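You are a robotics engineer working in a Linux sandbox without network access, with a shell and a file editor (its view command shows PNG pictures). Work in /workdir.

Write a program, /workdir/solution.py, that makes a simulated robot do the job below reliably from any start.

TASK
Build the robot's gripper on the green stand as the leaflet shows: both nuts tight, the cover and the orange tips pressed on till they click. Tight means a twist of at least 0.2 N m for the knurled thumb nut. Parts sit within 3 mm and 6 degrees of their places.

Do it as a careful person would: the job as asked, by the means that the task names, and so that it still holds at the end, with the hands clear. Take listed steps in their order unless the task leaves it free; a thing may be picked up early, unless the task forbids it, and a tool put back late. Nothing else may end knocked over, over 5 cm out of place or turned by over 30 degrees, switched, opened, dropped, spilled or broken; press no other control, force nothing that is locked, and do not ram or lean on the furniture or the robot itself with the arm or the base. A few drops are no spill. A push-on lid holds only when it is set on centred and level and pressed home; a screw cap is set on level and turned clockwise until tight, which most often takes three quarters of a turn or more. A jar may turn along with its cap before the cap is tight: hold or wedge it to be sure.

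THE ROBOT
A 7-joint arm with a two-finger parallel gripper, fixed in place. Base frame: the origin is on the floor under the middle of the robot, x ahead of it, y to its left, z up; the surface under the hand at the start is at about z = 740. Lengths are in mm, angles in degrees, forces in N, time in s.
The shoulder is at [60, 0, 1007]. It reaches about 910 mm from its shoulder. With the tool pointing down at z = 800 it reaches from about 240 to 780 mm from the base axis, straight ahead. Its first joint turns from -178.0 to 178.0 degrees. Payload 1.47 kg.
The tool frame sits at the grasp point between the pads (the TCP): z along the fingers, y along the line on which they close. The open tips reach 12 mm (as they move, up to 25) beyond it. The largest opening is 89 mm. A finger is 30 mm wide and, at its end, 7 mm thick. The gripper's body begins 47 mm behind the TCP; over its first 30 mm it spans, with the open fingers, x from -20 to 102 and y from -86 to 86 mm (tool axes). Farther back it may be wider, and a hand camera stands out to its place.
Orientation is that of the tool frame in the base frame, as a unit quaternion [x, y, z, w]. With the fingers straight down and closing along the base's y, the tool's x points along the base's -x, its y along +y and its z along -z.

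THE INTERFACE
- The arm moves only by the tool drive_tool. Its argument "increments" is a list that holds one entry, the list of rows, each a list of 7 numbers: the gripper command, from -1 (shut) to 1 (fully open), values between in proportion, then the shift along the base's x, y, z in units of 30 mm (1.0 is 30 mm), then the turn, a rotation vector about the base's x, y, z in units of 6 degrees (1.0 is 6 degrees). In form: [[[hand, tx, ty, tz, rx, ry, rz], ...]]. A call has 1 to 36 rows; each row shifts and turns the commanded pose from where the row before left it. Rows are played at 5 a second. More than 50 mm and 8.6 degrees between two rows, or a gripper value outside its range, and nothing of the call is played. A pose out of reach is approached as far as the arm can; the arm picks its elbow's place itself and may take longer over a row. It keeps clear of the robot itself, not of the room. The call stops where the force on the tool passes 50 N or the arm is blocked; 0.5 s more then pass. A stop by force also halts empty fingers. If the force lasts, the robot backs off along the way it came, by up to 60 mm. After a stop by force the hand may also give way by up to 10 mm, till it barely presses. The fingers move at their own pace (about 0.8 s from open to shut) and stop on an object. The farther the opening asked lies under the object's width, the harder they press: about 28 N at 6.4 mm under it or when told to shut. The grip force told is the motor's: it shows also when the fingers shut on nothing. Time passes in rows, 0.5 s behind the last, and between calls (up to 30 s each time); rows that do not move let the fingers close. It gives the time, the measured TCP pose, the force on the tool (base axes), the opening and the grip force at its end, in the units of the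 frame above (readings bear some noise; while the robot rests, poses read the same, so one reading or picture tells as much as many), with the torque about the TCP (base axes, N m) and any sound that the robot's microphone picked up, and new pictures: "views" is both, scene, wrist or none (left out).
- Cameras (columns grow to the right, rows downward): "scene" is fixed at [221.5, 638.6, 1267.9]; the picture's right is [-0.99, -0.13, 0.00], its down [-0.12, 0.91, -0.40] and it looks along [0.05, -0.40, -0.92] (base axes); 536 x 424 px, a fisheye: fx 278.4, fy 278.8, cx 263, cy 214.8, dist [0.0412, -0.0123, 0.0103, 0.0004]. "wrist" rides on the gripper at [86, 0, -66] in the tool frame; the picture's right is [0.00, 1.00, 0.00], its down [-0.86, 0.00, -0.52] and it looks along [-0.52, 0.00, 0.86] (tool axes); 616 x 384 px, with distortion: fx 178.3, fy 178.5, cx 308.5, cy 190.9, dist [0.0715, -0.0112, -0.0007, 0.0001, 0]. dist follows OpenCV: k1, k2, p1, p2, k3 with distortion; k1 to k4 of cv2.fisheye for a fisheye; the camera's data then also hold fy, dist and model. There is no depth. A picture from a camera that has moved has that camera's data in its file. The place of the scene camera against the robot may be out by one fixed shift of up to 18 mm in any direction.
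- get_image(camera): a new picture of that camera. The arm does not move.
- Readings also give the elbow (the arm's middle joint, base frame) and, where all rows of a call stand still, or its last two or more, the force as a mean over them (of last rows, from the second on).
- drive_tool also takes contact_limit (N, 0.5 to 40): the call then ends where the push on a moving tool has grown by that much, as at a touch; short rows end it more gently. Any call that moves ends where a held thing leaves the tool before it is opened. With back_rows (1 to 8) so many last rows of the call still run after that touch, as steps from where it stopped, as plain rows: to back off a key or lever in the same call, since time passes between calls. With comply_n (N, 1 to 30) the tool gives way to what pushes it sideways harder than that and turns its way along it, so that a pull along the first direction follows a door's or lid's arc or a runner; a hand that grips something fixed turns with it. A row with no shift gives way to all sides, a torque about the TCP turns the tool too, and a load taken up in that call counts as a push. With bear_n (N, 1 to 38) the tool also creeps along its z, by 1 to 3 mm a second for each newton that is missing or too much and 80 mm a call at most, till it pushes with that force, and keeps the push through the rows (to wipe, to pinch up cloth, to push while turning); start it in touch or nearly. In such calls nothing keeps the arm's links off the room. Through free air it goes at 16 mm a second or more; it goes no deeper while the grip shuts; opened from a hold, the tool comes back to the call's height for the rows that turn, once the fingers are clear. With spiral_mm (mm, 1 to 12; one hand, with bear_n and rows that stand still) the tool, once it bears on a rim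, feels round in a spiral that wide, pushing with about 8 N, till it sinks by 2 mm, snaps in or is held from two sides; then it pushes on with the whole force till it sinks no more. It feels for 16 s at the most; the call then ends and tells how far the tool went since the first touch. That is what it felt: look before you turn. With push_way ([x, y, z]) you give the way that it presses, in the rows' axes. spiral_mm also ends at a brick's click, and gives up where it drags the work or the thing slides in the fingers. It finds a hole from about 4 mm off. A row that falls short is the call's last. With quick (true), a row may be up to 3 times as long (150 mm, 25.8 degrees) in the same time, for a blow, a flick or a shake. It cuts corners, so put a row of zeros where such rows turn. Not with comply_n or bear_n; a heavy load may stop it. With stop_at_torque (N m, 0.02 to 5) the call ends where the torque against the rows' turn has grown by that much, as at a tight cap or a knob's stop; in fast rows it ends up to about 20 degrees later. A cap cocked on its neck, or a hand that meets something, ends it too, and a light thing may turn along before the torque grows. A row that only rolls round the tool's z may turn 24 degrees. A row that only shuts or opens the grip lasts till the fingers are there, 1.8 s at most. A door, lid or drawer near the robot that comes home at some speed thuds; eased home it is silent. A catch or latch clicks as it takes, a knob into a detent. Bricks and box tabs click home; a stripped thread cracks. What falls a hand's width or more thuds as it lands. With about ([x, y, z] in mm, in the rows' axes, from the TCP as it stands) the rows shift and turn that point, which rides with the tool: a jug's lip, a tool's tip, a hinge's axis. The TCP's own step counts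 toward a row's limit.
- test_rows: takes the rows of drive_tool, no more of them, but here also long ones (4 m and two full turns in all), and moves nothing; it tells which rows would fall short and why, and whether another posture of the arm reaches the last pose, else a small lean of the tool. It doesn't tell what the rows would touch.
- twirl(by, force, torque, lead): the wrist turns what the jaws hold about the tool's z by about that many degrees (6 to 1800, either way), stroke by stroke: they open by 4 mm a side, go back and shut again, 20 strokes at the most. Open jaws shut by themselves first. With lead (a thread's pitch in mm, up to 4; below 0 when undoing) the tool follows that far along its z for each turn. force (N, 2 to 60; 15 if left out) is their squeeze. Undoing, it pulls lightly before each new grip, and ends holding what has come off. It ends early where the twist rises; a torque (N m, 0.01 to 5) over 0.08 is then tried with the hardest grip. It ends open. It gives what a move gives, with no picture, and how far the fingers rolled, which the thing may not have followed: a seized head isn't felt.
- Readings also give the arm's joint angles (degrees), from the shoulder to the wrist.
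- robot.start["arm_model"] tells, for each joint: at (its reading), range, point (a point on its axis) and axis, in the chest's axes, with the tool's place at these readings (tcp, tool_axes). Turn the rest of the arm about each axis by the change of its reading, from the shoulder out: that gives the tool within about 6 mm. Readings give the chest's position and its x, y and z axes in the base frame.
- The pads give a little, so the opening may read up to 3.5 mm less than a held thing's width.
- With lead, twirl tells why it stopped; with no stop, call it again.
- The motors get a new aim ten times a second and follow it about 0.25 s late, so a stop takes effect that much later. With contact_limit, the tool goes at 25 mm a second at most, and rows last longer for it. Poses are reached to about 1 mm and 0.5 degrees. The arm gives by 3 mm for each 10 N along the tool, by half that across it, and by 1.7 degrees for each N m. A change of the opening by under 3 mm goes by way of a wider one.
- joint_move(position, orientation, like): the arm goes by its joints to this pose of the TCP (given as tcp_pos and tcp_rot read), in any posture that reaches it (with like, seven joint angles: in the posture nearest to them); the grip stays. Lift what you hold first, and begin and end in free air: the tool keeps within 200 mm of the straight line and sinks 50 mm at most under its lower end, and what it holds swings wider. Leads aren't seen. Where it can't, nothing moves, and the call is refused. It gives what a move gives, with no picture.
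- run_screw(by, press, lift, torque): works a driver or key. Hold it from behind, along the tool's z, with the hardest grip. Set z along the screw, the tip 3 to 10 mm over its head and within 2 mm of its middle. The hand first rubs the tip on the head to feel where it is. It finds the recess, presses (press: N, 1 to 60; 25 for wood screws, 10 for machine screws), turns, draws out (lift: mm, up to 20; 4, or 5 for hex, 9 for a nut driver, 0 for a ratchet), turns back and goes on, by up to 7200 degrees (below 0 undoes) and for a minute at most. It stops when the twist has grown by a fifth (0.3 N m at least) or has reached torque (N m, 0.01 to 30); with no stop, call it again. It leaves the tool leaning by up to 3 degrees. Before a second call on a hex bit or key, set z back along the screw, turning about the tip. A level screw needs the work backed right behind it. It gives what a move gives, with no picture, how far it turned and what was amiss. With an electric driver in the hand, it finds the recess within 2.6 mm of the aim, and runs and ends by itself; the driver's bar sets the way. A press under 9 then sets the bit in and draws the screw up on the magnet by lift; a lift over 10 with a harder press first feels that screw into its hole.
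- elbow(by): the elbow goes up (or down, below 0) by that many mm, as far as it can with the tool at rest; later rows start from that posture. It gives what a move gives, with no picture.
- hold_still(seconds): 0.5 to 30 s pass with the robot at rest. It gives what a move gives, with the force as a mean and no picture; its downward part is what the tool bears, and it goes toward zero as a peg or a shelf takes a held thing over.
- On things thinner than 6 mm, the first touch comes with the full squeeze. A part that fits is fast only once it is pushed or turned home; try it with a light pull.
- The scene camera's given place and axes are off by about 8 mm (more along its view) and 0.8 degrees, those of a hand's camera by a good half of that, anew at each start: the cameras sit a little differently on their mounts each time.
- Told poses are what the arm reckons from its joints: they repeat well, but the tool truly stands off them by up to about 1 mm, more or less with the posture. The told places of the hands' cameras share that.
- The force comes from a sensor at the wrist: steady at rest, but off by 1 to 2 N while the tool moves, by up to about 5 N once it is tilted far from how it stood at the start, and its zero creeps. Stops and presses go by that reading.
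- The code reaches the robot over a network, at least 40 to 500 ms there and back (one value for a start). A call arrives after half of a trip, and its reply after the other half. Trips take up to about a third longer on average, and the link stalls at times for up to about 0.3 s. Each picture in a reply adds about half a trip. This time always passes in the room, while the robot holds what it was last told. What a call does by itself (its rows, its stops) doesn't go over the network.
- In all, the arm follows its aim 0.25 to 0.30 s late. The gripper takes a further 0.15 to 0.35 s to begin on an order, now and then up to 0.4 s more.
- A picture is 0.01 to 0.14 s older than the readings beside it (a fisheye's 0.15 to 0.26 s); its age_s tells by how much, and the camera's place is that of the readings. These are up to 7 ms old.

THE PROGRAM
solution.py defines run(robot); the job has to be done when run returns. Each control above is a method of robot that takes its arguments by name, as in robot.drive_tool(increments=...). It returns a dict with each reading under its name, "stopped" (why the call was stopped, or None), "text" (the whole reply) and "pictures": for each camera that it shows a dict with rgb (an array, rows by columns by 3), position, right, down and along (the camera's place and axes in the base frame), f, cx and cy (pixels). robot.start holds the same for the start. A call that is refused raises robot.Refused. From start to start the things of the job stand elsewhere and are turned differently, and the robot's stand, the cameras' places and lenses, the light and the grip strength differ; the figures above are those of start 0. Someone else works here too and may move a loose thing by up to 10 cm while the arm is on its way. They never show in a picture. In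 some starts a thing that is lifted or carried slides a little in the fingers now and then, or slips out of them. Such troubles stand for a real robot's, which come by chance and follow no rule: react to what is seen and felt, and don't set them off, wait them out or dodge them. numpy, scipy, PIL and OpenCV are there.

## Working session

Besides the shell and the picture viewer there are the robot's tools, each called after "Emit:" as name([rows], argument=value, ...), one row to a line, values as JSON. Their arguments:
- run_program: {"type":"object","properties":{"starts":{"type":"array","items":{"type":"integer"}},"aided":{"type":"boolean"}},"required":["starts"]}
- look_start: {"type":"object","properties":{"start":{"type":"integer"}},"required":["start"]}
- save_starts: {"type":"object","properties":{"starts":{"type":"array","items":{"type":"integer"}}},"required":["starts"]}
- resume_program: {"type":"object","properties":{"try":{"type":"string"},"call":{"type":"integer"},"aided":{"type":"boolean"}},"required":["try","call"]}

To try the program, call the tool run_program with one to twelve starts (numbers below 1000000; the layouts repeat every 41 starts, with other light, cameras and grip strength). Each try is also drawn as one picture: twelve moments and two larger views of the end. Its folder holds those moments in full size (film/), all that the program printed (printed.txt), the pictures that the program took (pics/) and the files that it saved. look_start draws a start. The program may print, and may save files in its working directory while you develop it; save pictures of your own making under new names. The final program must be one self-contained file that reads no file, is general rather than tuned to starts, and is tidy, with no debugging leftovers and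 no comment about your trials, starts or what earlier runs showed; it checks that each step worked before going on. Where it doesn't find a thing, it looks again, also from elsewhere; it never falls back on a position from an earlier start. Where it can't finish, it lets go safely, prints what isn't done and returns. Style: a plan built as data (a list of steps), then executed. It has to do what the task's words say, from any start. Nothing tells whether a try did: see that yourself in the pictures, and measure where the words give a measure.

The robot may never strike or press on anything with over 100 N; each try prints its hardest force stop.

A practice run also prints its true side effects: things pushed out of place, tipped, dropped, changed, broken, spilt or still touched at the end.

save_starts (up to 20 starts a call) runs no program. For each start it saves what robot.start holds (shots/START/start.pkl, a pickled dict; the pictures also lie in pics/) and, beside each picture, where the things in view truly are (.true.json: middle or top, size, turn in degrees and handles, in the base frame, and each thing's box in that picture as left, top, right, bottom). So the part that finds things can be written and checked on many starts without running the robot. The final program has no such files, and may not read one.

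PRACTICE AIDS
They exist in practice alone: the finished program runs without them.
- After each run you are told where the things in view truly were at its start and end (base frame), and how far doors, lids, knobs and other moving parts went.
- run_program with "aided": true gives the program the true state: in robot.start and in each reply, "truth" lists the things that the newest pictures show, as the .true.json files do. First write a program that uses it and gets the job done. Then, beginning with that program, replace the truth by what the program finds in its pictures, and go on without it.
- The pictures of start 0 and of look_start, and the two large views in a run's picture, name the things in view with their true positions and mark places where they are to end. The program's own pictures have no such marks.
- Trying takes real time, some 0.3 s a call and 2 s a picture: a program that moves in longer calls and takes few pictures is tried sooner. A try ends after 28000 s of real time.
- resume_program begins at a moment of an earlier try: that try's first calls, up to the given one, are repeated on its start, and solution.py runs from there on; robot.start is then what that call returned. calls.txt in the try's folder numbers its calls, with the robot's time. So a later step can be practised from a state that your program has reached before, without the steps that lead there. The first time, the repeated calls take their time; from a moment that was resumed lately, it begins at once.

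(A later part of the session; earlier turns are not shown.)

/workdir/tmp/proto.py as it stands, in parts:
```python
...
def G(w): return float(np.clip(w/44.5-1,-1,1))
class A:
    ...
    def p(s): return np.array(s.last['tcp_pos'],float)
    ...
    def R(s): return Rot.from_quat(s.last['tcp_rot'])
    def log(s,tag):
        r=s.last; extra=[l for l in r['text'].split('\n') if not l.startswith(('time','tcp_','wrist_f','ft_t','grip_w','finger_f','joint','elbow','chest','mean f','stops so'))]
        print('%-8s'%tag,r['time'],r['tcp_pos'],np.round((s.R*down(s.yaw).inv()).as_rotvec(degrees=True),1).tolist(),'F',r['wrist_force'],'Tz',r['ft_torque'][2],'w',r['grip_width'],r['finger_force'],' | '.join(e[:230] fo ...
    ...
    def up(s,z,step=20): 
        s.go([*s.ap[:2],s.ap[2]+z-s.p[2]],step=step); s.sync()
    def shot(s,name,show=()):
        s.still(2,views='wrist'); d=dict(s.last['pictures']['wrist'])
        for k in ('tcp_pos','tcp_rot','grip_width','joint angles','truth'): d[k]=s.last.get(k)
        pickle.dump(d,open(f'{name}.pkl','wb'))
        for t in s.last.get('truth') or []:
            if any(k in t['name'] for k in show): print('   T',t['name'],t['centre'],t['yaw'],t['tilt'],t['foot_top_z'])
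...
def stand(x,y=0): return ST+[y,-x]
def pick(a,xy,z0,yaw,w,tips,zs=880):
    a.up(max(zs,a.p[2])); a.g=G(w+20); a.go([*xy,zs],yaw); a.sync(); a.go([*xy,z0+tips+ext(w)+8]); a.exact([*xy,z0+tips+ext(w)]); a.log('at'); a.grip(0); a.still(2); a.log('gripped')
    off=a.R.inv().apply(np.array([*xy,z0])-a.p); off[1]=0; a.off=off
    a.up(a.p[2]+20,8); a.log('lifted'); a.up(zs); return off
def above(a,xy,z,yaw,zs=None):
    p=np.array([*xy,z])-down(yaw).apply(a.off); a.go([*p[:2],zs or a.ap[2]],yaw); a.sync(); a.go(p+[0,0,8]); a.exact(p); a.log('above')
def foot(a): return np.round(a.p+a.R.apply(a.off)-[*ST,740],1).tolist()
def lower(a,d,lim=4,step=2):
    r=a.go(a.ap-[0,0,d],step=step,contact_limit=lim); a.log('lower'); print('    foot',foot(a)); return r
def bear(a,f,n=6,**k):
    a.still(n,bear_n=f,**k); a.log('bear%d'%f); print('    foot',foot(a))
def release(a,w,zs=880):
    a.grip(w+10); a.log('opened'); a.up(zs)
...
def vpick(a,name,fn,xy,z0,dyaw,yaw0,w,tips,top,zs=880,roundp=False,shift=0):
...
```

Emit:
resume_program(try="runs/009_start24", call=78, aided=true)

```text
start 24: the program ran to its end; ended at 161 s after 45 calls; force stops 0; side effects: gr nut0 is still touched; picture: runs/010_start24/film.png
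truly, at the start (base frame, mm): brass centring ring middle [520.0, 317.0, 754.0], turned 45.0 degrees; steel dowel pin middle [465.0, 247.0, 762.0], turned 35.0 degrees; steel dowel pin middle [492.0, 208.0, 762.0], turned 35.0 degrees; black gripper housing middle [381.0, 232.0, 764.0], turned -90.0 degrees; brass pinion middle [397.0, 54.0, 747.0], turned 66.0 degrees; toothed steel jaw middle [399.0, -44.0, 762.0], turned 80.0 degrees; aluminium gripper finger middle [333.0, -298.0, 771.0], turned -79.0 degrees; toothed steel jaw middle [553.0, -146.0, 762.0], turned 14.0 degrees; aluminium gripper finger middle [623.0, -300.0, 771.0], turned -57.0 degrees; blue gripper cover middle [440.0, -278.0, 756.0], turned -91.0 degrees; knurled thumb nut middle [360.0, 99.0, 758.0], turned -8.0 degrees; orange grip tip middle [468.0, -176.0, 751.0], turned 179.0 degrees; knurled thumb nut middle [333.0, -63.0, 758.0], turned -130.0 degrees; orange grip tip middle [373.0, -175.0, 751.0], turned -32.0 degrees; cover rest middle [440.0, -278.0, 746.0], turned -91.0 degrees; gripper leaflet middle [733.0, 13.0, 873.0], turned -91.0 degrees
truly, at the end (base frame, mm): black gripper housing middle [489.0, 19.0, 794.0], turned -90.0 degrees; brass pinion middle [397.0, 54.0, 747.0], turned 66.0 degrees; toothed steel jaw middle [399.0, -44.0, 762.0], turned 80.0 degrees; aluminium gripper finger middle [333.0, -298.0, 771.0], turned -79.0 degrees; toothed steel jaw middle [553.0, -146.0, 762.0], turned 14.0 degrees; aluminium gripper finger middle [623.0, -300.0, 771.0], turned -57.0 degrees; blue gripper cover middle [440.0, -278.0, 756.0], turned -91.0 degrees; knurled thumb nut middle [489.0, 104.0, 805.0], turned 84.0 degrees; orange grip tip middle [468.0, -176.0,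 751.0], turned 179.0 degrees; knurled thumb nut middle [333.0, -63.0, 758.0], turned -130.0 degrees; orange grip tip middle [373.0, -175.0, 751.0], turned -32.0 degrees; dowel block middle [479.0, 228.0, 748.0], turned -55.0 degrees; gripper leaflet middle [733.0, 13.0, 873.0], turned -91.0 degrees; cover rest middle [440.0, -278.0, 746.0], turned -91.0 degrees
  seen [316.  298.1 740.  -92.3] [317. 299.] -92.0
at       111.2 [316.2, 298.2, 776.2] [0.3, -0.2, 0.1] F [-0.5, 0.0, 0.1] Tz 0.0 w 76.0 0.0 
gripped  114.1 [316.2, 297.8, 776.7] [0.3, -0.2, 0.1] F [-0.9, 0.3, 0.1] Tz 0.1 w 56.1 27.9 
  off [0.1, 0.0, 36.7]
lifted   115.3 [316.1, 297.8, 796.3] [0.2, -0.2, 0.1] F [-0.1, 0.0, -5.1] Tz -0.01 w 56.1 27.6 
above    122.8 [488.5, 18.5, 830.1] [0.0, -0.2, -0.0] F [0.0, 0.5, -5.2] Tz 0.0 w 56.1 27.4 
   T black gripper housing [489.0, 19.0, 817.0] -90.0 0 [793.0, 841.0]
lower    127.3 [488.6, 18.4, 806.9] [0.2, 0.0, -0.0] F [-0.1, 0.2, -4.8] Tz 0.01 w 56.1 27.8 stopped in row 14: the force on the tool changed by as much as was asked; the commanded pose now lies on the row's line, as far along as the tool got
    foot [0.3, 0.2, 30.2]
bear10   129.1 [489.2, 18.2, 806.5] [0.1, -0.1, 0.2] F [0.1, 0.7, 2.9] Tz 0.05 w 56.1 27.8 
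    foot [1.0, -0.1, 29.8]
opened   131.1 [488.4, 18.5, 807.1] [0.0, -0.2, -0.0] F [-0.4, 0.4, -0.1] Tz 0.0 w 65.7 0.1 
   T black gripper housing [489.0, 19.0, 794.0] -90.0 0 [770.0, 817.0]
  seen [360.   98.5 740.   -8. ] [360.  99.] -8.0
at       144.9 [360.2, 98.1, 788.1] [0.1, -0.1, 0.2] F [-0.3, 0.4, 0.1] Tz 0.0 w 45.6 0.1 
gripped  147.3 [360.3, 98.1, 788.2] [0.1, -0.2, 0.2] F [-0.4, 0.3, 0.4] Tz -0.01 w 26.0 28.0 
  off [-0.5, 0.0, 48.2]
lifted   148.5 [360.2, 98.2, 808.5] [0.1, -0.2, 0.2] F [-0.4, 0.2, -0.5] Tz -0.01 w 26.0 28.0 
above    155.3 [488.5, 104.2, 840.5] [-0.1, -0.2, 0.2] F [-0.5, 0.3, -0.8] Tz 0.0 w 26.0 27.5 
   T knurled thumb nut [489.0, 104.0, 810.0] 82.0 0 [792.0, 828.0]
   T knurled thumb nut [333.0, -63.0, 758.0] -130.0 0 [740.0, 776.0]
lower    157.7 [489.1, 104.1, 836.1] [0.0, -0.3, 0.2] F [-0.3, 0.2, 0.4] Tz -0.01 w 25.7 27.7 stopped in row 4: the force on the tool changed by as much as was asked; the commanded pose now lies on the row's line, as far along as the tool got
    foot [1.1, 85.2, 47.9]
bear5    159.5 [489.0, 104.0, 836.1] [0.0, -0.3, 0.2] F [0.2, 0.5, 4.0] Tz -0.02 w 25.7 27.3 
    foot [1.0, 85.1, 47.9]
   T knurled thumb nut [489.0, 104.0, 805.0] 84.0 0 [787.0, 823.0]
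   T knurled thumb nut [333.0, -63.0, 758.0] -130.0 0 [740.0, 776.0]
```

```bash
cd /workdir; d=$(ls -d runs/* | tail -1); head -n 3 $d/printed.txt | cut -c1-250; tail -n 2 $d/calls.txt
```

```text
  seen [316.  298.1 740.  -92.3] [317. 299.] -92.0
at       111.2 [316.2, 298.2, 776.2] [0.3, -0.2, 0.1] F [-0.5, 0.0, 0.1] Tz 0.0 w 76.0 0.0 
gripped  114.1 [316.2, 297.8, 776.7] [0.3, -0.2, 0.1] F [-0.9, 0.3, 0.1] Tz 0.1 w 56.1 27.9 
122 159.5 s drive_tool
123 160.5 s drive_tool
```

```bash
cd /workdir; ls; ls tmp runs; cat tmp/proto.py
```

```text
pics
runs
shots
solution.py
start0
tmp
runs:
002_start1
004_start1
005_start24
006_start24
007_start24
008_start24
009_start24
010_start24

tmp:
__pycache__
a.png
b.png
base.py
c.png
c2.py
c3.py
cam.py
chk.py
crops.py
ef.py
fing.png
fing.py
lay.png
lay.py
leaf.py
leafA.png
leafB.png
m1.py
m2.py
m3.py
m4.py
m_scene0.png
m_scene1.png
m_wrist0.png
m_wrist1.png
models.py
mont.py
mount24.npy
proto.py
tab.py
w.py
import numpy as np, cv2, pickle, os, sys, time
from scipy.spatial.transform import Rotation as Rot
def down(yaw): return Rot.from_euler('z',yaw,degrees=True)*Rot.from_quat([0,1,0,0])
def ext(w): return 12+np.sqrt(55**2-(w/2-9)**2)-42.04
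def G(w): return float(np.clip(w/44.5-1,-1,1))
class A:
    def __init__(s,robot,g=None):
        s.r=robot; s.last=robot.start; s.g=G(s.last['grip_width']) if s.last['finger_force']<5 else -1; s.ap=s.p; s.aR=s.R; s.n=0
        x=s.R.apply([-1,0,0]); y=np.degrees(np.arctan2(x[1],x[0])); az=np.degrees(np.arctan2(s.p[1],s.p[0]-60)); want=az-180-s.last['joint angles'][6]
        s.yaw=y+360*round((want-y)/360)
    @property
    def p(s): return np.array(s.last['tcp_pos'],float)
    @property
    def R(s): return Rot.from_quat(s.last['tcp_rot'])
    def log(s,tag):
        r=s.last; extra=[l for l in r['text'].split('\n') if not l.startswith(('time','tcp_','wrist_f','ft_t','grip_w','finger_f','joint','elbow','chest','mean f','stops so'))]
        print('%-8s'%tag,r['time'],r['tcp_pos'],np.round((s.R*down(s.yaw).inv()).as_rotvec(degrees=True),1).tolist(),'F',r['wrist_force'],'Tz',r['ft_torque'][2],'w',r['grip_width'],r['finger_force'],' | '.join(e[:230] for e in extra))
    def rows(s,rs,**k):
        s.last=s.r.drive_tool(increments=[[[float(x) for x in r] for r in rs]],**k); return s.last
    def still(s,n=2,**k): return s.rows([[s.g,0,0,0,0,0,0]]*n,**k)
    def go(s,p,yaw=None,step=40,rs=8,**k):
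        p=np.array(p,float); yaw=s.yaw if yaw is None else yaw
        n=int(max(1,np.ceil(max(np.linalg.norm(p-s.ap)/step,abs(yaw-s.yaw)/rs)))); rows=[]; p0=s.ap; y0=s.yaw
        for i in range(1,n+1):
            q=p0+(p-p0)*i/n; R=down(y0+(yaw-y0)*i/n); rows.append([s.g,*((q-s.ap)/30),*((R*s.aR.inv()).as_rotvec(degrees=True)/6)]); s.ap=q; s.aR=R
        s.yaw=yaw
        while rows:
            s.rows(rows[:36],**k); rows=rows[36:]
            if s.last['stopped']: s.ap=np.array([*s.ap[:2],s.p[2]]) if 'contact_limit' in k else s.p; return False
        return True
    def sync(s):
        if np.linalg.norm(s.p-s.ap)>1.3: s.ap=s.p
        if (s.R*s.aR.inv()).magnitude()>0.015: s.aR=s.R
    def exact(s,p):
        s.go(p,step=15); s.sync()
        for i in range(4):
            e=np.array(p)-s.p
            if np.linalg.norm(e[:2])<0.35: break
            s.go(s.ap+e*[1,1,0.5])
    def grip(s,w): s.g=G(w); s.still(1)
    def up(s,z,step=20): 
        s.go([*s.ap[:2],s.ap[2]+z-s.p[2]],step=step); s.sync()
    def shot(s,name,show=()):
        s.still(2,views='wrist'); d=dict(s.last['pictures']['wrist'])
        for k in ('tcp_pos','tcp_rot','grip_width','joint angles','truth'): d[k]=s.last.get(k)
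        pickle.dump(d,open(f'{name}.pkl','wb'))
        for t in s.last.get('truth') or []:
            if any(k in t['name'] for k in show): print('   T',t['name'],t['centre'],t['yaw'],t['tilt'],t['foot_top_z'])
ST=np.array([488.27,18.47]); 
def stand(x,y=0): return ST+[y,-x]
def pick(a,xy,z0,yaw,w,tips,zs=880):
    a.up(max(zs,a.p[2])); a.g=G(w+20); a.go([*xy,zs],yaw); a.sync(); a.go([*xy,z0+tips+ext(w)+8]); a.exact([*xy,z0+tips+ext(w)]); a.log('at'); a.grip(0); a.still(2); a.log('gripped')
    off=a.R.inv().apply(np.array([*xy,z0])-a.p); off[1]=0; a.off=off
    a.up(a.p[2]+20,8); a.log('lifted'); a.up(zs); return off
def above(a,xy,z,yaw,zs=None):
    p=np.array([*xy,z])-down(yaw).apply(a.off); a.go([*p[:2],zs or a.ap[2]],yaw); a.sync(); a.go(p+[0,0,8]); a.exact(p); a.log('above')
def foot(a): return np.round(a.p+a.R.apply(a.off)-[*ST,740],1).tolist()
def lower(a,d,lim=4,step=2):
    r=a.go(a.ap-[0,0,d],step=step,contact_limit=lim); a.log('lower'); print('    foot',foot(a)); return r
def bear(a,f,n=6,**k):
    a.still(n,bear_n=f,**k); a.log('bear%d'%f); print('    foot',foot(a))
def release(a,w,zs=880):
    a.grip(w+10); a.log('opened'); a.up(zs)
sys.path.insert(0,'/workdir/tmp')
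import models as M
def vpick(a,name,fn,xy,z0,dyaw,yaw0,w,tips,top,zs=880,roundp=False,shift=0):
    a.up(max(zs,a.p[2])); a.g=G(w+20); pose=np.array([*xy,z0,0.]); 
    for i in range(3):
        a.go([*pose[:2],zs],yaw0); a.sync(); a.go([*pose[:2],z0+top+ext(w)+12]); a.shot(f'{name[:4]}{a.n}'); a.n+=1
        t=min([t for t in a.last['truth'] if name in t['name']],key=lambda t:np.hypot(*(np.array(t['centre'][:2])-xy)))
        c=np.array(t['centre'][:2])+shift*np.array([np.cos(np.radians(t['yaw'])),np.sin(np.radians(t['yaw']))])
        new=M.quick(a.last['pictures']['wrist'],fn,[*c,z0,t['yaw']],(0,1) if roundp else (0,1,3)); print('  seen',np.round(new,1),c,t['yaw'])
        d=np.linalg.norm(new[:2]-pose[:2]); pose=new
        if d<6: break
    yaw=yaw0 if roundp else pose[3]+dyaw+360*round((yaw0-pose[3]-dyaw)/360)
    xy=pose[:2]; a.go([*xy,a.ap[2]],yaw); a.go([*xy,z0+tips+ext(w)+8]); a.exact([*xy,z0+tips+ext(w)]); a.log('at'); a.grip(0); a.still(2); a.log('gripped')
    off=a.R.inv().apply(np.array([*xy,z0])-a.p); off[1]=0; a.off=off; print('  off',off.round(1).tolist())
    a.up(a.p[2]+20,8); a.log('lifted'); a.up(zs)
```

```bash
cd /workdir; cat tmp/models.py; cat tmp/ef.py; diff solution.py tmp/proto.py
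```

```text
import sys; sys.path.insert(0,'/workdir/tmp')
from ef import *
def m_housing():
    b=B(); L,W,h,l,w,fl=114,56,40,104,44,26; b.ext(rc(L,W),0,h,solid=False); b.loop(rc(l,w),h); b.loop(rc(l,w),fl); b.solid(rc(L,W),0,fl)
    for k in (-1,1):
        b.solid(rectp(-L/2,L/2,k*w/2,k*W/2),0,h); b.solid(rectp(k*l/2,k*L/2,-W/2,W/2),0,h)
        b.ext(rectp(k*L/2,k*100,-16,16),0,10); b.ring(4.7,10,k*85)
    b.cyl(4,fl,45,bottom=False); return b
def m_ring():
    b=B(); b.cyl(14,0,26.8); b.ring(9,28); return b
def m_pinion():
    b=B(); b.cyl(9.4,0,13); b.ring(4.1,13); return b
def m_nut():
    b=B(); b.cyl(12.75,16,36); b.cyl(7.8,0,16,top=False); return b
def m_dowel():
    b=B(); b.cyl(6,12,32,bottom=False); b.ring(4.6,34); return b
def m_jaw():
    b=B(); y=21.3
    b.ext(np.array([[50,-y],[50,-10.3],[12,-10.3],[12,y],[-12,y],[-12,-y]]),0,13,solid=False); b.solid(rectp(-12,50,-y,-10.3),0,13); b.solid(rectp(-12,12,-y,y),0,13)
    b.ext(rc(16,20),13,42); b.loop(rc(13,17),43.5); b.solid(rc(16,20),42,43.5,rc(13,17)); return b
def m_finger():
    b=B(); b.ext(rc(26,30),0,26,top=False); b.ext(rc(26,30),26,47,rectp(-3,13,-15,15),bottom=False); b.ext(rc(8,20,6),47,60.8); b.loop(rc(5.6,17.6,6),62); b.solid(rc(8,20,6),60.8,62,rc(5.6,17.6,6)); return b
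def m_cover():
    b=B(); b.ext(rc(114,56),0,8); b.loop(rc(25.2,21.2,36),8); b.loop(rc(25.2,21.2,-36),8); b.ring(4.5,8); return b
def m_tip():
    b=B(); b.ext(rc(18,30),0,22); return b
MOUNT=np.load('/workdir/tmp/mount24.npy')
def quick(pic,fn,pose,fpose=(0,1,3),rngs=(5,3,2,2)):
    it=dict(fn=fn,dims={},free=[],pose=np.array(pose,float),fpose=fpose,views=['v'])
    fit([it],{'v':Cam(pic)},MOUNT.copy(),rngs=rngs,verbose=False); return it['pose']
"""offline parametric edge fit"""
import numpy as np, cv2, pickle, glob, json
from scipy.spatial.transform import Rotation as Rot
from scipy.spatial import ConvexHull
from scipy.optimize import least_squares
def rectp(x0,x1,y0,y1): return np.array([[x0,y0],[x1,y0],[x1,y1],[x0,y1]],float)
def rc(w,h,x=0,y=0): return rectp(x-w/2,x+w/2,y-h/2,y+h/2)
def circ(r,x=0,y=0,n=32):
    a=np.arange(n)*2*np.pi/n; return np.stack([x+r*np.cos(a),y+r*np.sin(a)],1)
def lift(p,z): return np.column_stack([p,np.full(len(p),z,float)])
class B:
    def __init__(s): s.seg=[]; s.sol=[]; s.cir=[]
    def loop(s,p,z):
        P=lift(p,z); s.seg+=[(P[i],P[(i+1)%len(P)],None) for i in range(len(P))]
    def line(s,a,b): s.seg.append((np.array(a,float),np.array(b,float),None))
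    def ring(s,r,z,x=0,y=0): s.cir.append((x,y,z,r))
    def ext(s,p0,z0,z1,p1=None,solid=True,bottom=True,top=True):
        p1=p0 if p1 is None else p1
        if bottom: s.loop(p0,z0)
        if top: s.loop(p1,z1)
        s.seg+=[(a,b,None) for a,b in zip(lift(p0,z0),lift(p1,z1))]
        if solid: s.solid(p0,z0,z1,p1)
    def solid(s,p0,z0,z1,p1=None): s.sol.append(np.vstack([lift(p0,z0),lift(p0 if p1 is None else p1,z1)]))
    def cyl(s,r,z0,z1,x=0,y=0,bottom=True,top=True):
        if bottom: s.ring(r,z0,x,y)
        if top: s.ring(r,z1,x,y)
        for u in circ(1,n=48): s.seg.append((np.array([x+r*u[0],y+r*u[1],z0]),np.array([x+r*u[0],y+r*u[1],z1]),np.array([*u,0])))
        s.solid(circ(r,x,y,20),z0,z1)
    def sample(s,cnt=None,step=2.0):
        if cnt is None: cnt=[max(1,int(np.linalg.norm(b-a)/step)-1) for a,b,_ in s.seg]+[max(12,int(2*np.pi*c[3]/step)) for c in s.cir]
        A=np.array([q[0] for q in s.seg]).reshape(-1,3);Bb=np.array([q[1] for q in s.seg]).reshape(-1,3);N=np.array([np.zeros(3) if q[2] is None else q[2] for q in s.seg]).reshape(-1,3)
        k=np.array(cnt[:len(s.seg)],int); idx=np.repeat(np.arange(len(k)),k); t=(np.arange(k.sum())-np.repeat(np.cumsum(k)-k,k)+1)/(k[idx]+1)
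        P=[A[idx]+(Bb-A)[idx]*t[:,None]]; T=[(Bb-A)[idx]/np.linalg.norm((Bb-A)[idx],axis=1)[:,None]]; NN=[N[idx]]
        for (x,y,z,r),n in zip(s.cir,cnt[len(s.seg):]):
            u=circ(1,n=n); P.append(lift(u*r+[x,y],z)); T.append(lift(u[:,::-1]*[-1,1],0)); NN.append(np.zeros((n,3)))
        return np.vstack(P),np.vstack(T),np.vstack(NN),cnt
    def planes(s): return [np.unique(np.round(ConvexHull(v).equations,6),axis=0) for v in s.sol]
def hidden(P,eye,planes,eps=0.35):
    h=np.zeros(len(P),bool); D=eye-P
    for E in planes:
        a=P@E[:,:3].T+E[:,3]+eps; b=D@E[:,:3].T
        with np.errstate(divide='ignore',invalid='ignore'): t=-a/b
        lo=np.where(b<0,t,0).max(1); hi=np.where(b>0,t,1).min(1)
        h|=(np.maximum(lo,0)<np.minimum(hi,1))&~((b==0)&(a>0)).any(1)
    return h
class Cam:
    def __init__(s,c):
        s.c=c; s.p0=np.array(c['position'],float); s.R0=Rot.from_matrix(np.array([c['right'],c['down'],c['along']]).T).as_matrix()
        s.img=cv2.GaussianBlur(c['rgb'].astype(np.float32),(0,0),0.6); s.set(np.zeros(10))
    def set(s,m,e=None):
        s.p=s.p0+s.R0@m[:3]; s.R=s.R0@Rot.from_rotvec(np.radians(m[3:6])).as_matrix(); s.m=m
        if e is not None: s.p=s.p+e[:3]; s.R=Rot.from_rotvec(np.radians(e[3:])).as_matrix()@s.R
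    def proj(s,P):
        q=(P-s.p)@s.R; z=np.maximum(q[...,2],1e-3); a=q[...,0]/z; b=q[...,1]/z; r2=np.minimum(a*a+b*b,5.)
        c=s.c; k1,k2,p1,p2,k3=c['dist']; m=s.m; k1=k1+m[9]/100; f=1+m[6]/100
        d=1+k1*r2+k2*r2*r2
        return np.stack([f*c['f']*(a*d+2*p1*a*b+p2*(r2+2*a*a))+c['cx']+m[7],f*c['fy']*(b*d+p1*(r2+2*b*b)+2*p2*a*b)+c['cy']+m[8]],-1)
def RZ(a): a=np.radians(a); return np.array([[np.cos(a),-np.sin(a),0],[np.sin(a),np.cos(a),0],[0,0,1]])
MASK=np.zeros((384,616),np.uint8)
cv2.fillPoly(MASK,[np.array([[60,384],[200,220],[245,220],[250,290],[200,384]]),np.array([[556,384],[416,220],[371,220],[366,290],[416,384]]),np.array([[0,345],[616,345],[616,384],[0,384]])],1)
def match(cam,P,T,N,planes,R,t,rng,mask=MASK):
    eye=(cam.p-t)@R; v=eye-P; v/=np.linalg.norm(v,axis=1)[:,None]
    vh=v[:,:2]/np.linalg.norm(v[:,:2],axis=1)[:,None]
    ok=np.abs((vh*N[:,:2]).sum(1))<0.066
    W=P@R.T+t; uv=cam.proj(W); tn=cam.proj(W+0.5*T@R.T)-uv; L=np.linalg.norm(tn,axis=1)
    ok&=(uv[:,0]>8)&(uv[:,0]<608)&(uv[:,1]>6)&(uv[:,1]<378)&(L>0.1)
    i=np.flatnonzero(ok); i=i[mask[uv[i,1].astype(int),uv[i,0].astype(int)]==0]; i=i[~hidden(P[i],eye,planes)]
    if len(i)<3: return None
    uv=uv[i]; tn=tn[i]/L[i,None]; n=tn[:,::-1]*[1,-1]
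    d=np.arange(-rng-1.5,rng+1.51,0.5); prof=0
    for o in (-1,0,1):
        q=(uv[:,None]+n[:,None]*d[None,:,None]+o*tn[:,None]).astype(np.float32)
        prof=prof+cv2.remap(cam.img,q[...,0],q[...,1],cv2.INTER_CUBIC,borderMode=cv2.BORDER_REPLICATE)/3
    g=np.linalg.norm(prof[:,2:]-prof[:,:-2],axis=2); d=d[1:-1]
    pk=(g[:,1:-1]>=g[:,2:])&(g[:,1:-1]>g[:,:-2]); sc=pk*np.sqrt(g[:,1:-1])*np.exp(-0.5*(d[1:-1]/(0.7*rng))**2)
    j=sc.argmax(1)+1; r=np.arange(len(j)); a,b,c=g[r,j-1],g[r,j],g[r,j+1]
    off=d[j]+0.25*(a-c)/np.minimum(a-2*b+c,-1e-6); w=np.clip((b-3)/10,0,1)*(sc.max(1)>0)
    off=np.where(w>0,off,0)
    return i,uv+n*off[:,None],n,w
def overlay(cam,objs,scale=3,box=None,gamma=0.7):
    im=cv2.resize((255*(cam.c['rgb']/255.)**gamma).astype(np.uint8),None,fx=scale,fy=scale,interpolation=cv2.INTER_CUBIC); U=[]
    for b,pose in objs:
        P,T,N,_=b.sample(step=1.5); R=RZ(pose[3]); m=match(cam,P,T,N,b.planes(),R,np.array(pose[:3]),2,mask=0*MASK)
        if m is None: continue
        uv=(cam.proj(P[m[0]]@R.T+pose[:3])+0.5)*scale-0.5; U.append(uv)
        for u in uv: cv2.circle(im,(int(round(u[0])),int(round(u[1]))),1,(255,0,0),-1)
    if box:
        U=np.vstack(U); c=(U.min(0)+U.max(0))/2; h=(U.max(0)-U.min(0)).max()/2*1.2
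        M=np.array([[box/2/h,0,box/2-c[0]*box/2/h],[0,box/2/h,box/2-c[1]*box/2/h]]); im=cv2.warpAffine(im,M,(box,box),flags=cv2.INTER_AREA)[::-1,::-1]
    return im
def fit(items,cams,mount,free_mount=(),rngs=(6,4,3,2,2),verbose=True):
    """items: dict(fn,dims{},free[],pose[x,y,z,yaw],fpose[idx],views[])"""
    def pack(): return np.array([mount[i] for i in free_mount]+[v for it in items for v in [it['dims'][k] for k in it['free']]+[it['pose'][i] for i in it['fpose']]],float)
    def unpack(x):
        x=list(x)
        for i in free_mount: mount[i]=x.pop(0)
        for it in items:
            for k in it['free']: it['dims'][k]=x.pop(0)
            for i in it['fpose']: it['pose'][i]=x.pop(0)
        for c in cams.values(): c.set(mount,getattr(c,'e',None))
    for rng in rngs:
        unpack(pack()); M=[]
        for it in items:
            b=it['fn'](**it['dims']); P,T,N,cnt=b.sample(); it['cnt']=cnt; pl=b.planes(); it['key']=None
            it['M']=[(v,m) for v in it['views'] for m in [match(cams[v],P,T,N,pl,RZ(it['pose'][3]),np.array(it['pose'][:3]),rng)] if m]
        x0=pack()
        def res(x):
            unpack(x); out=[]
            for it in items:
                key=tuple(it['dims'].values())
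                if key!=it['key']: it['P']=it['fn'](**it['dims']).sample(it['cnt'])[0]; it['key']=key
                W=it['P']@RZ(it['pose'][3]).T+it['pose'][:3]
                for v,(i,q,n,w) in it['M']: out.append(((cams[v].proj(W[i])-q)*n).sum(1)*w)
            return np.concatenate(out+[0.05*(x-x0)])
        x=x0.copy()
        for k in range(3):
            r=res(x); J=np.stack([(res(x+1e-3*e)-r)/1e-3 for e in np.eye(len(x))],1); w=1/(1+(r/(0.25*rng))**2)
            x=x-np.linalg.solve((J*w[:,None]).T@J,(J*w[:,None]).T@r)
        r=res(x)
    if verbose:
        print('med res %.3f n %d'%(np.median(np.abs(r[r!=0])),len(r)),'mount',np.round(mount,2))
        for it in items: print(it['fn'].__name__,np.round(it['pose'],2),{k:round(float(v),2) for k,v in it['dims'].items()})
79,84d78
< def run(robot):
<     a=A(robot)
<     vpick(a,'housing',M.m_housing,(317,299),740,0,-92,56,15,47)
<     above(a,stand(0),793,-90); a.shot('h0',['housing']); lower(a,27); bear(a,10); release(a,56); a.shot('h1',['housing'])
<     vpick(a,'nut',M.m_nut,(360,99),740,0,-180,26,23,36,roundp=True)
<     above(a,stand(-85),792,-90); a.shot('n0',['nut']); lower(a,14); bear(a,5); a.shot('n1',['nut'])
```

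```bash
cd /workdir; cat > tmp/run_a.py <<'EOF'
def run(robot):
    a=A(robot); a.yaw=-90; a.off=np.array([-0.5,0,48.2]); a.log('start')
    for i in range(3):
        a.last=robot.twirl(by=1800,force=15,torque=0.3,lead=1.25); a.log('twirl'); print(a.last['text']); print(foot(a))
        a.ap=a.p; a.aR=a.R; a.g=G(a.last['grip_width'])
        a.shot('n%d'%i,['nut'])
        if 'twist' in a.last['text']: break
        break
EOF
cat tmp/proto.py tmp/run_a.py > solution.py; tail -5 runs/010_start24/calls.txt
```

```text
119 155.3 s drive_tool
120 156.2 s drive_tool
121 157.7 s drive_tool
122 159.5 s drive_tool
123 160.5 s drive_tool
```

Emit:
resume_program(try="runs/010_start24", call=123, aided=true)

```text
start 24: the program ran to its end; ended at 229 s after 2 calls; force stops 0; side effects: none; picture: runs/011_start24/film.png
truly, at the start (base frame, mm): brass centring ring middle [520.0, 317.0, 754.0], turned 45.0 degrees; steel dowel pin middle [465.0, 247.0, 762.0], turned 35.0 degrees; steel dowel pin middle [492.0, 208.0, 762.0], turned 35.0 degrees; black gripper housing middle [381.0, 232.0, 764.0], turned -90.0 degrees; brass pinion middle [397.0, 54.0, 747.0], turned 66.0 degrees; toothed steel jaw middle [399.0, -44.0, 762.0], turned 80.0 degrees; aluminium gripper finger middle [333.0, -298.0, 771.0], turned -79.0 degrees; toothed steel jaw middle [553.0, -146.0, 762.0], turned 14.0 degrees; aluminium gripper finger middle [623.0, -300.0, 771.0], turned -57.0 degrees; blue gripper cover middle [440.0, -278.0, 756.0], turned -91.0 degrees; knurled thumb nut middle [360.0, 99.0, 758.0], turned -8.0 degrees; orange grip tip middle [468.0, -176.0, 751.0], turned 179.0 degrees; knurled thumb nut middle [333.0, -63.0, 758.0], turned -130.0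 degrees; orange grip tip middle [373.0, -175.0, 751.0], turned -32.0 degrees; cover rest middle [440.0, -278.0, 746.0], turned -91.0 degrees; gripper leaflet middle [733.0, 13.0, 873.0], turned -91.0 degrees
truly, at the end (base frame, mm): brass centring ring middle [489.0, 19.0, 770.0], turned 135.0 degrees; steel dowel pin middle [489.0, 55.0, 773.0], turned 75.0 degrees; steel dowel pin middle [489.0, -17.0, 773.0], turned 90.0 degrees; black gripper housing middle [307.0, 305.0, 764.0], turned -97.0 degrees; brass pinion middle [397.0, 54.0, 747.0], turned 66.0 degrees; toothed steel jaw middle [399.0, -44.0, 762.0], turned 80.0 degrees; aluminium gripper finger middle [333.0, -298.0, 771.0], turned -79.0 degrees; toothed steel jaw middle [553.0, -146.0, 762.0], turned 14.0 degrees; aluminium gripper finger middle [623.0, -300.0, 771.0], turned -57.0 degrees; blue gripper cover middle [440.0, -278.0, 756.0], turned -91.0 degrees; knurled thumb nut middle [489.0, 104.0, 801.0], turned -1.0 degrees; orange grip tip middle [468.0, -176.0, 751.0], turned 179.0 degrees; knurled thumb nut middle [333.0, -63.0, 758.0], turned -130.0 degrees; orange grip tip middle [373.0, -175.0, 751.0], turned -32.0 degrees; dowel block middle [479.0, 228.0, 748.0], turned -55.0 degrees; gripper leaflet middle [733.0, 13.0, 873.0], turned -91.0 degrees
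start    161.2 [488.6, 103.6, 837.2] [0.2, -0.4, -0.1] F [0.0, 0.8, 3.9] Tz -0.01 w 26.0 27.9 
twirl    227.7 [488.7, 103.5, 834.2] [0.5, -0.7, 89.7] F [-0.6, 0.6, 0.2] Tz 0.0 w 38.8 0.0 fingers rolled: 1170.0 | strokes: 7
time: 227.7
tcp_pos: [488.7, 103.5, 834.2]
tcp_rot: [0.003, 1.0, 0.007, 0.001]
wrist_force: [-0.6, 0.6, 0.2]
mean force: [-0.24, 0.57, -0.57]
ft_torque: [-0.08, -0.09, 0.0]
grip_width: 38.8
finger_force: 0.0
joint angles: [81.3, 17.2, -68.6, 132.7, 24.8, 43.3, 175.4]
elbow: [124.0, 95.9, 1281.0]
chest position: [0.2, -0.0, 1007.0]
chest axes: [[1.0, 0.0, 0.0], [0.0, 1.0, 0.0], [0.0, 0.0, 1.0]]
fingers rolled: 1170.0
strokes: 7
[1.0, 85.7, 46.0]
   T knurled thumb nut [489.0, 104.0, 801.0] -1.0 0 [783.0, 819.0]
   T knurled thumb nut [333.0, -63.0, 758.0] -130.0 0 [740.0, 776.0]
```

```bash
cd /workdir; cat runs/010_start24/printed.txt | cut -c1-250; ls runs/010_start24 runs/011_start24; head -70 runs/010_start24/calls.txt | tail -8
```

```text
  seen [316.  298.1 740.  -92.3] [317. 299.] -92.0
at       111.2 [316.2, 298.2, 776.2] [0.3, -0.2, 0.1] F [-0.5, 0.0, 0.1] Tz 0.0 w 76.0 0.0 
gripped  114.1 [316.2, 297.8, 776.7] [0.3, -0.2, 0.1] F [-0.9, 0.3, 0.1] Tz 0.1 w 56.1 27.9 
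  off [0.1, 0.0, 36.7]
lifted   115.3 [316.1, 297.8, 796.3] [0.2, -0.2, 0.1] F [-0.1, 0.0, -5.1] Tz -0.01 w 56.1 27.6 
above    122.8 [488.5, 18.5, 830.1] [0.0, -0.2, -0.0] F [0.0, 0.5, -5.2] Tz 0.0 w 56.1 27.4 
   T black gripper housing [489.0, 19.0, 817.0] -90.0 0 [793.0, 841.0]
lower    127.3 [488.6, 18.4, 806.9] [0.2, 0.0, -0.0] F [-0.1, 0.2, -4.8] Tz 0.01 w 56.1 27.8 stopped in row 14: the force on the tool changed by as much as was asked; the commanded pose now lies on the row's line, as far along as the tool got
    foot [0.3, 0.2, 30.2]
bear10   129.1 [489.2, 18.2, 806.5] [0.1, -0.1, 0.2] F [0.1, 0.7, 2.9] Tz 0.05 w 56.1 27.8 
    foot [1.0, -0.1, 29.8]
opened   131.1 [488.4, 18.5, 807.1] [0.0, -0.2, -0.0] F [-0.4, 0.4, -0.1] Tz 0.0 w 65.7 0.1 
   T black gripper housing [489.0, 19.0, 794.0] -90.0 0 [770.0, 817.0]
  seen [360.   98.5 740.   -8. ] [360.  99.] -8.0
at       144.9 [360.2, 98.1, 788.1] [0.1, -0.1, 0.2] F [-0.3, 0.4, 0.1] Tz 0.0 w 45.6 0.1 
gripped  147.3 [360.3, 98.1, 788.2] [0.1, -0.2, 0.2] F [-0.4, 0.3, 0.4] Tz -0.01 w 26.0 28.0 
  off [-0.5, 0.0, 48.2]
lifted   148.5 [360.2, 98.2, 808.5] [0.1, -0.2, 0.2] F [-0.4, 0.2, -0.5] Tz -0.01 w 26.0 28.0 
above    155.3 [488.5, 104.2, 840.5] [-0.1, -0.2, 0.2] F [-0.5, 0.3, -0.8] Tz 0.0 w 26.0 27.5 
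   T knurled thumb nut [489.0, 104.0, 810.0] 82.0 0 [792.0, 828.0]
   T knurled thumb nut [333.0, -63.0, 758.0] -130.0 0 [740.0, 776.0]
lower    157.7 [489.1, 104.1, 836.1] [0.0, -0.3, 0.2] F [-0.3, 0.2, 0.4] Tz -0.01 w 25.7 27.7 stopped in row 4: the force on the tool changed by as much as was asked; the commanded pose now lies on the row's line, as far along as the tool got
    foot [1.1, 85.2, 47.9]
bear5    159.5 [489.0, 104.0, 836.1] [0.0, -0.3, 0.2] F [0.2, 0.5, 4.0] Tz -0.02 w 25.7 27.3 
    foot [1.0, 85.1, 47.9]
   T knurled thumb nut [489.0, 104.0, 805.0] 84.0 0 [787.0, 823.0]
   T knurled thumb nut [333.0, -63.0, 758.0] -130.0 0 [740.0, 776.0]
runs/010_start24:
calls.txt
film
film.png
h0.pkl
h1.pkl
hous0.pkl
n0.pkl
n1.pkl
nut1.pkl
pics
printed.txt
solution.py

runs/011_start24:
calls.txt
film
film.png
n0.pkl
pics
printed.txt
solution.py
63 83.5 s drive_tool
64 85.3 s drive_tool
65 87.1 s drive_tool
66 88.5 s drive_tool
67 90.1 s drive_tool
68 91.1 s drive_tool
69 91.9 s drive_tool
70 92.9 s drive_tool
```

View /workdir/runs/011_start24/film.png

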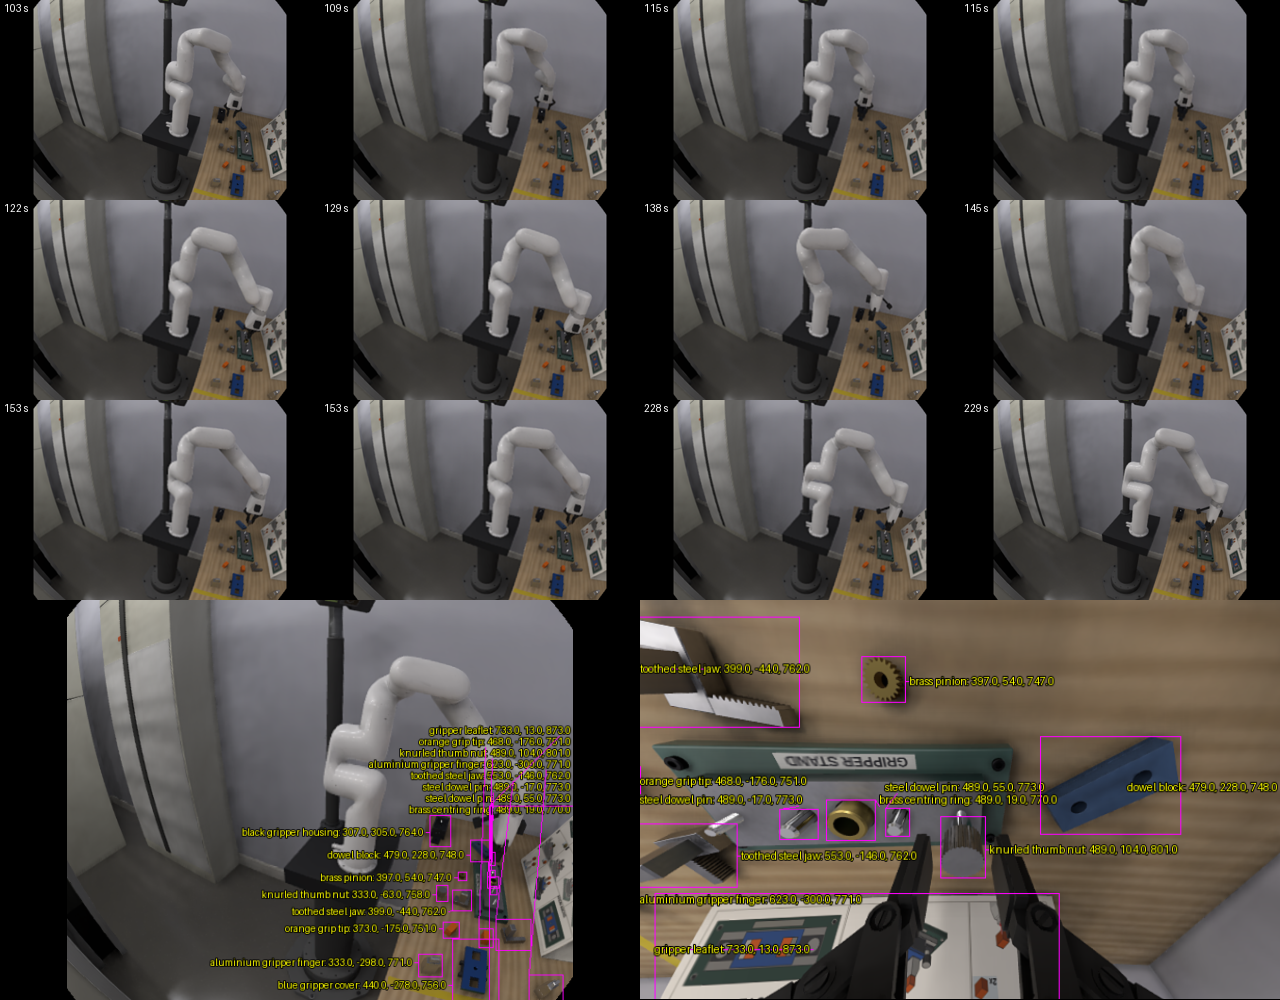

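```bash
cd /workdir; sed -n '/^def run/,$p' runs/009_start24/solution.py;  sed -n '/^def run/,$p' runs/008_start24/solution.py; cut -c1-200 runs/009_start24/printed.txt | head -70
```

```text
def run(robot):
    a=A(robot); a.log('start'); a.shot('a',['housing'])
    a.go([380.66,231.04,880],-90); a.log('over'); a.shot('b',['housing'])
    a.go([380.66,231.04,850],-90); a.log('over'); a.shot('c',['housing'])
    a.go([380.66,231.04,820],-90); a.log('over'); a.shot('d',['housing'])
    a.r.hold_still(seconds=3); a.shot('e',['housing'])
def run(robot):
    a=A(robot)
    for k,(xy,x) in enumerate([((464.4,246.9),-35.8),((491.9,207.8),35.8)]):
        pick(a,xy,745,-145,12,18); above(a,stand(x),773,-90); a.shot(f'd{k}',['dowel pin']); lower(a,22); bear(a,10); bear(a,20); release(a,12); a.shot(f'e{k}',['dowel pin'])
    pick(a,(519.4,316.2),740,-180,28,17); above(a,stand(0),773,-90); a.shot('r0',['ring']); lower(a,22); bear(a,10); bear(a,20); release(a,28); a.shot('r1',['ring'])
    pick(a,(380.66,231.04),740,-90,56,15); above(a,stand(0),793,-90); a.shot('h0',['housing']); lower(a,27); bear(a,10); bear(a,20); release(a,56); a.shot('h1',['housing'])
start    91.9 [488.4, 18.1, 880.6] [0.3, -0.2, -0.0] F [-0.3, 0.3, 0.0] Tz -0.01 w 38.4 0.1 
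   T black gripper housing [381.0, 232.0, 764.0] -90.0 0 [740.0, 787.0]
over     94.8 [379.5, 231.9, 879.3] [-0.6, 0.2, -0.2] F [-0.4, 0.1, 0.1] Tz 0.0 w 38.4 0.0 
   T black gripper housing [381.0, 232.0, 764.0] -90.0 0 [740.0, 787.0]
over     96.6 [380.2, 231.1, 849.4] [-0.5, 0.3, -0.3] F [-0.3, 0.2, -0.2] Tz 0.0 w 38.4 0.2 
   T black gripper housing [317.0, 299.0, 764.0] -92.0 0 [740.0, 787.0]
over     98.5 [379.9, 231.3, 819.2] [-0.5, 0.3, -0.2] F [-0.7, 0.1, -0.1] Tz 0.0 w 38.4 0.1 
   T black gripper housing [317.0, 299.0, 764.0] -92.0 0 [740.0, 787.0]
   T black gripper housing [317.0, 299.0, 764.0] -92.0 0 [740.0, 787.0]
```

```bash
cd /workdir; cat > tmp/run_b.py <<'EOF'
def resync(a):
    a.ap=a.p; a.aR=a.R; a.g=G(a.last['grip_width'])
    x=a.R.apply([-1,0,0]); y=np.degrees(np.arctan2(x[1],x[0])); az=np.degrees(np.arctan2(a.p[1],a.p[0]-60)); want=az-180-a.last['joint angles'][6]
    a.yaw=y+360*round((want-y)/360)
def nut(a,xy,x):
    vpick(a,'nut',M.m_nut,xy,740,0,-180,26,27,36,roundp=True)
    above(a,stand(x),792,-90); lower(a,14); bear(a,4)
    for i in range(4):
        a.last=a.r.twirl(by=1800,force=15,torque=0.3,lead=1.25); a.log('twirl'); print(foot(a)); resync(a)
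        a.shot('n%d_%d'%(x,i),['nut'])
        if a.last['stopped'] or foot(a)[2]<40.3: break
    a.up(880)
def first(a):
    for k,(xy,x) in enumerate([((464.4,246.9),-35.8),((491.9,207.8),35.8)]):
        pick(a,xy,745,-145,12,18); above(a,stand(x),773,-90); lower(a,22); bear(a,6); release(a,12)
    vpick(a,'ring',M.m_ring,(519.4,316.2),740,0,-180,28,17,28,roundp=True); above(a,stand(0),773,-90); lower(a,22); bear(a,6); release(a,28)
    vpick(a,'housing',M.m_housing,(381,232),740,0,-92,56,15,47)
    above(a,stand(0),793,-90); lower(a,27); bear(a,6); release(a,56); a.shot('h1',['housing'])
def run(robot):
    a=A(robot); first(a)
    nut(a,(360,99),-85); nut(a,(332.4,-64),85)
EOF
cat tmp/proto.py tmp/run_b.py > solution.py
```

```text
(no output)
```

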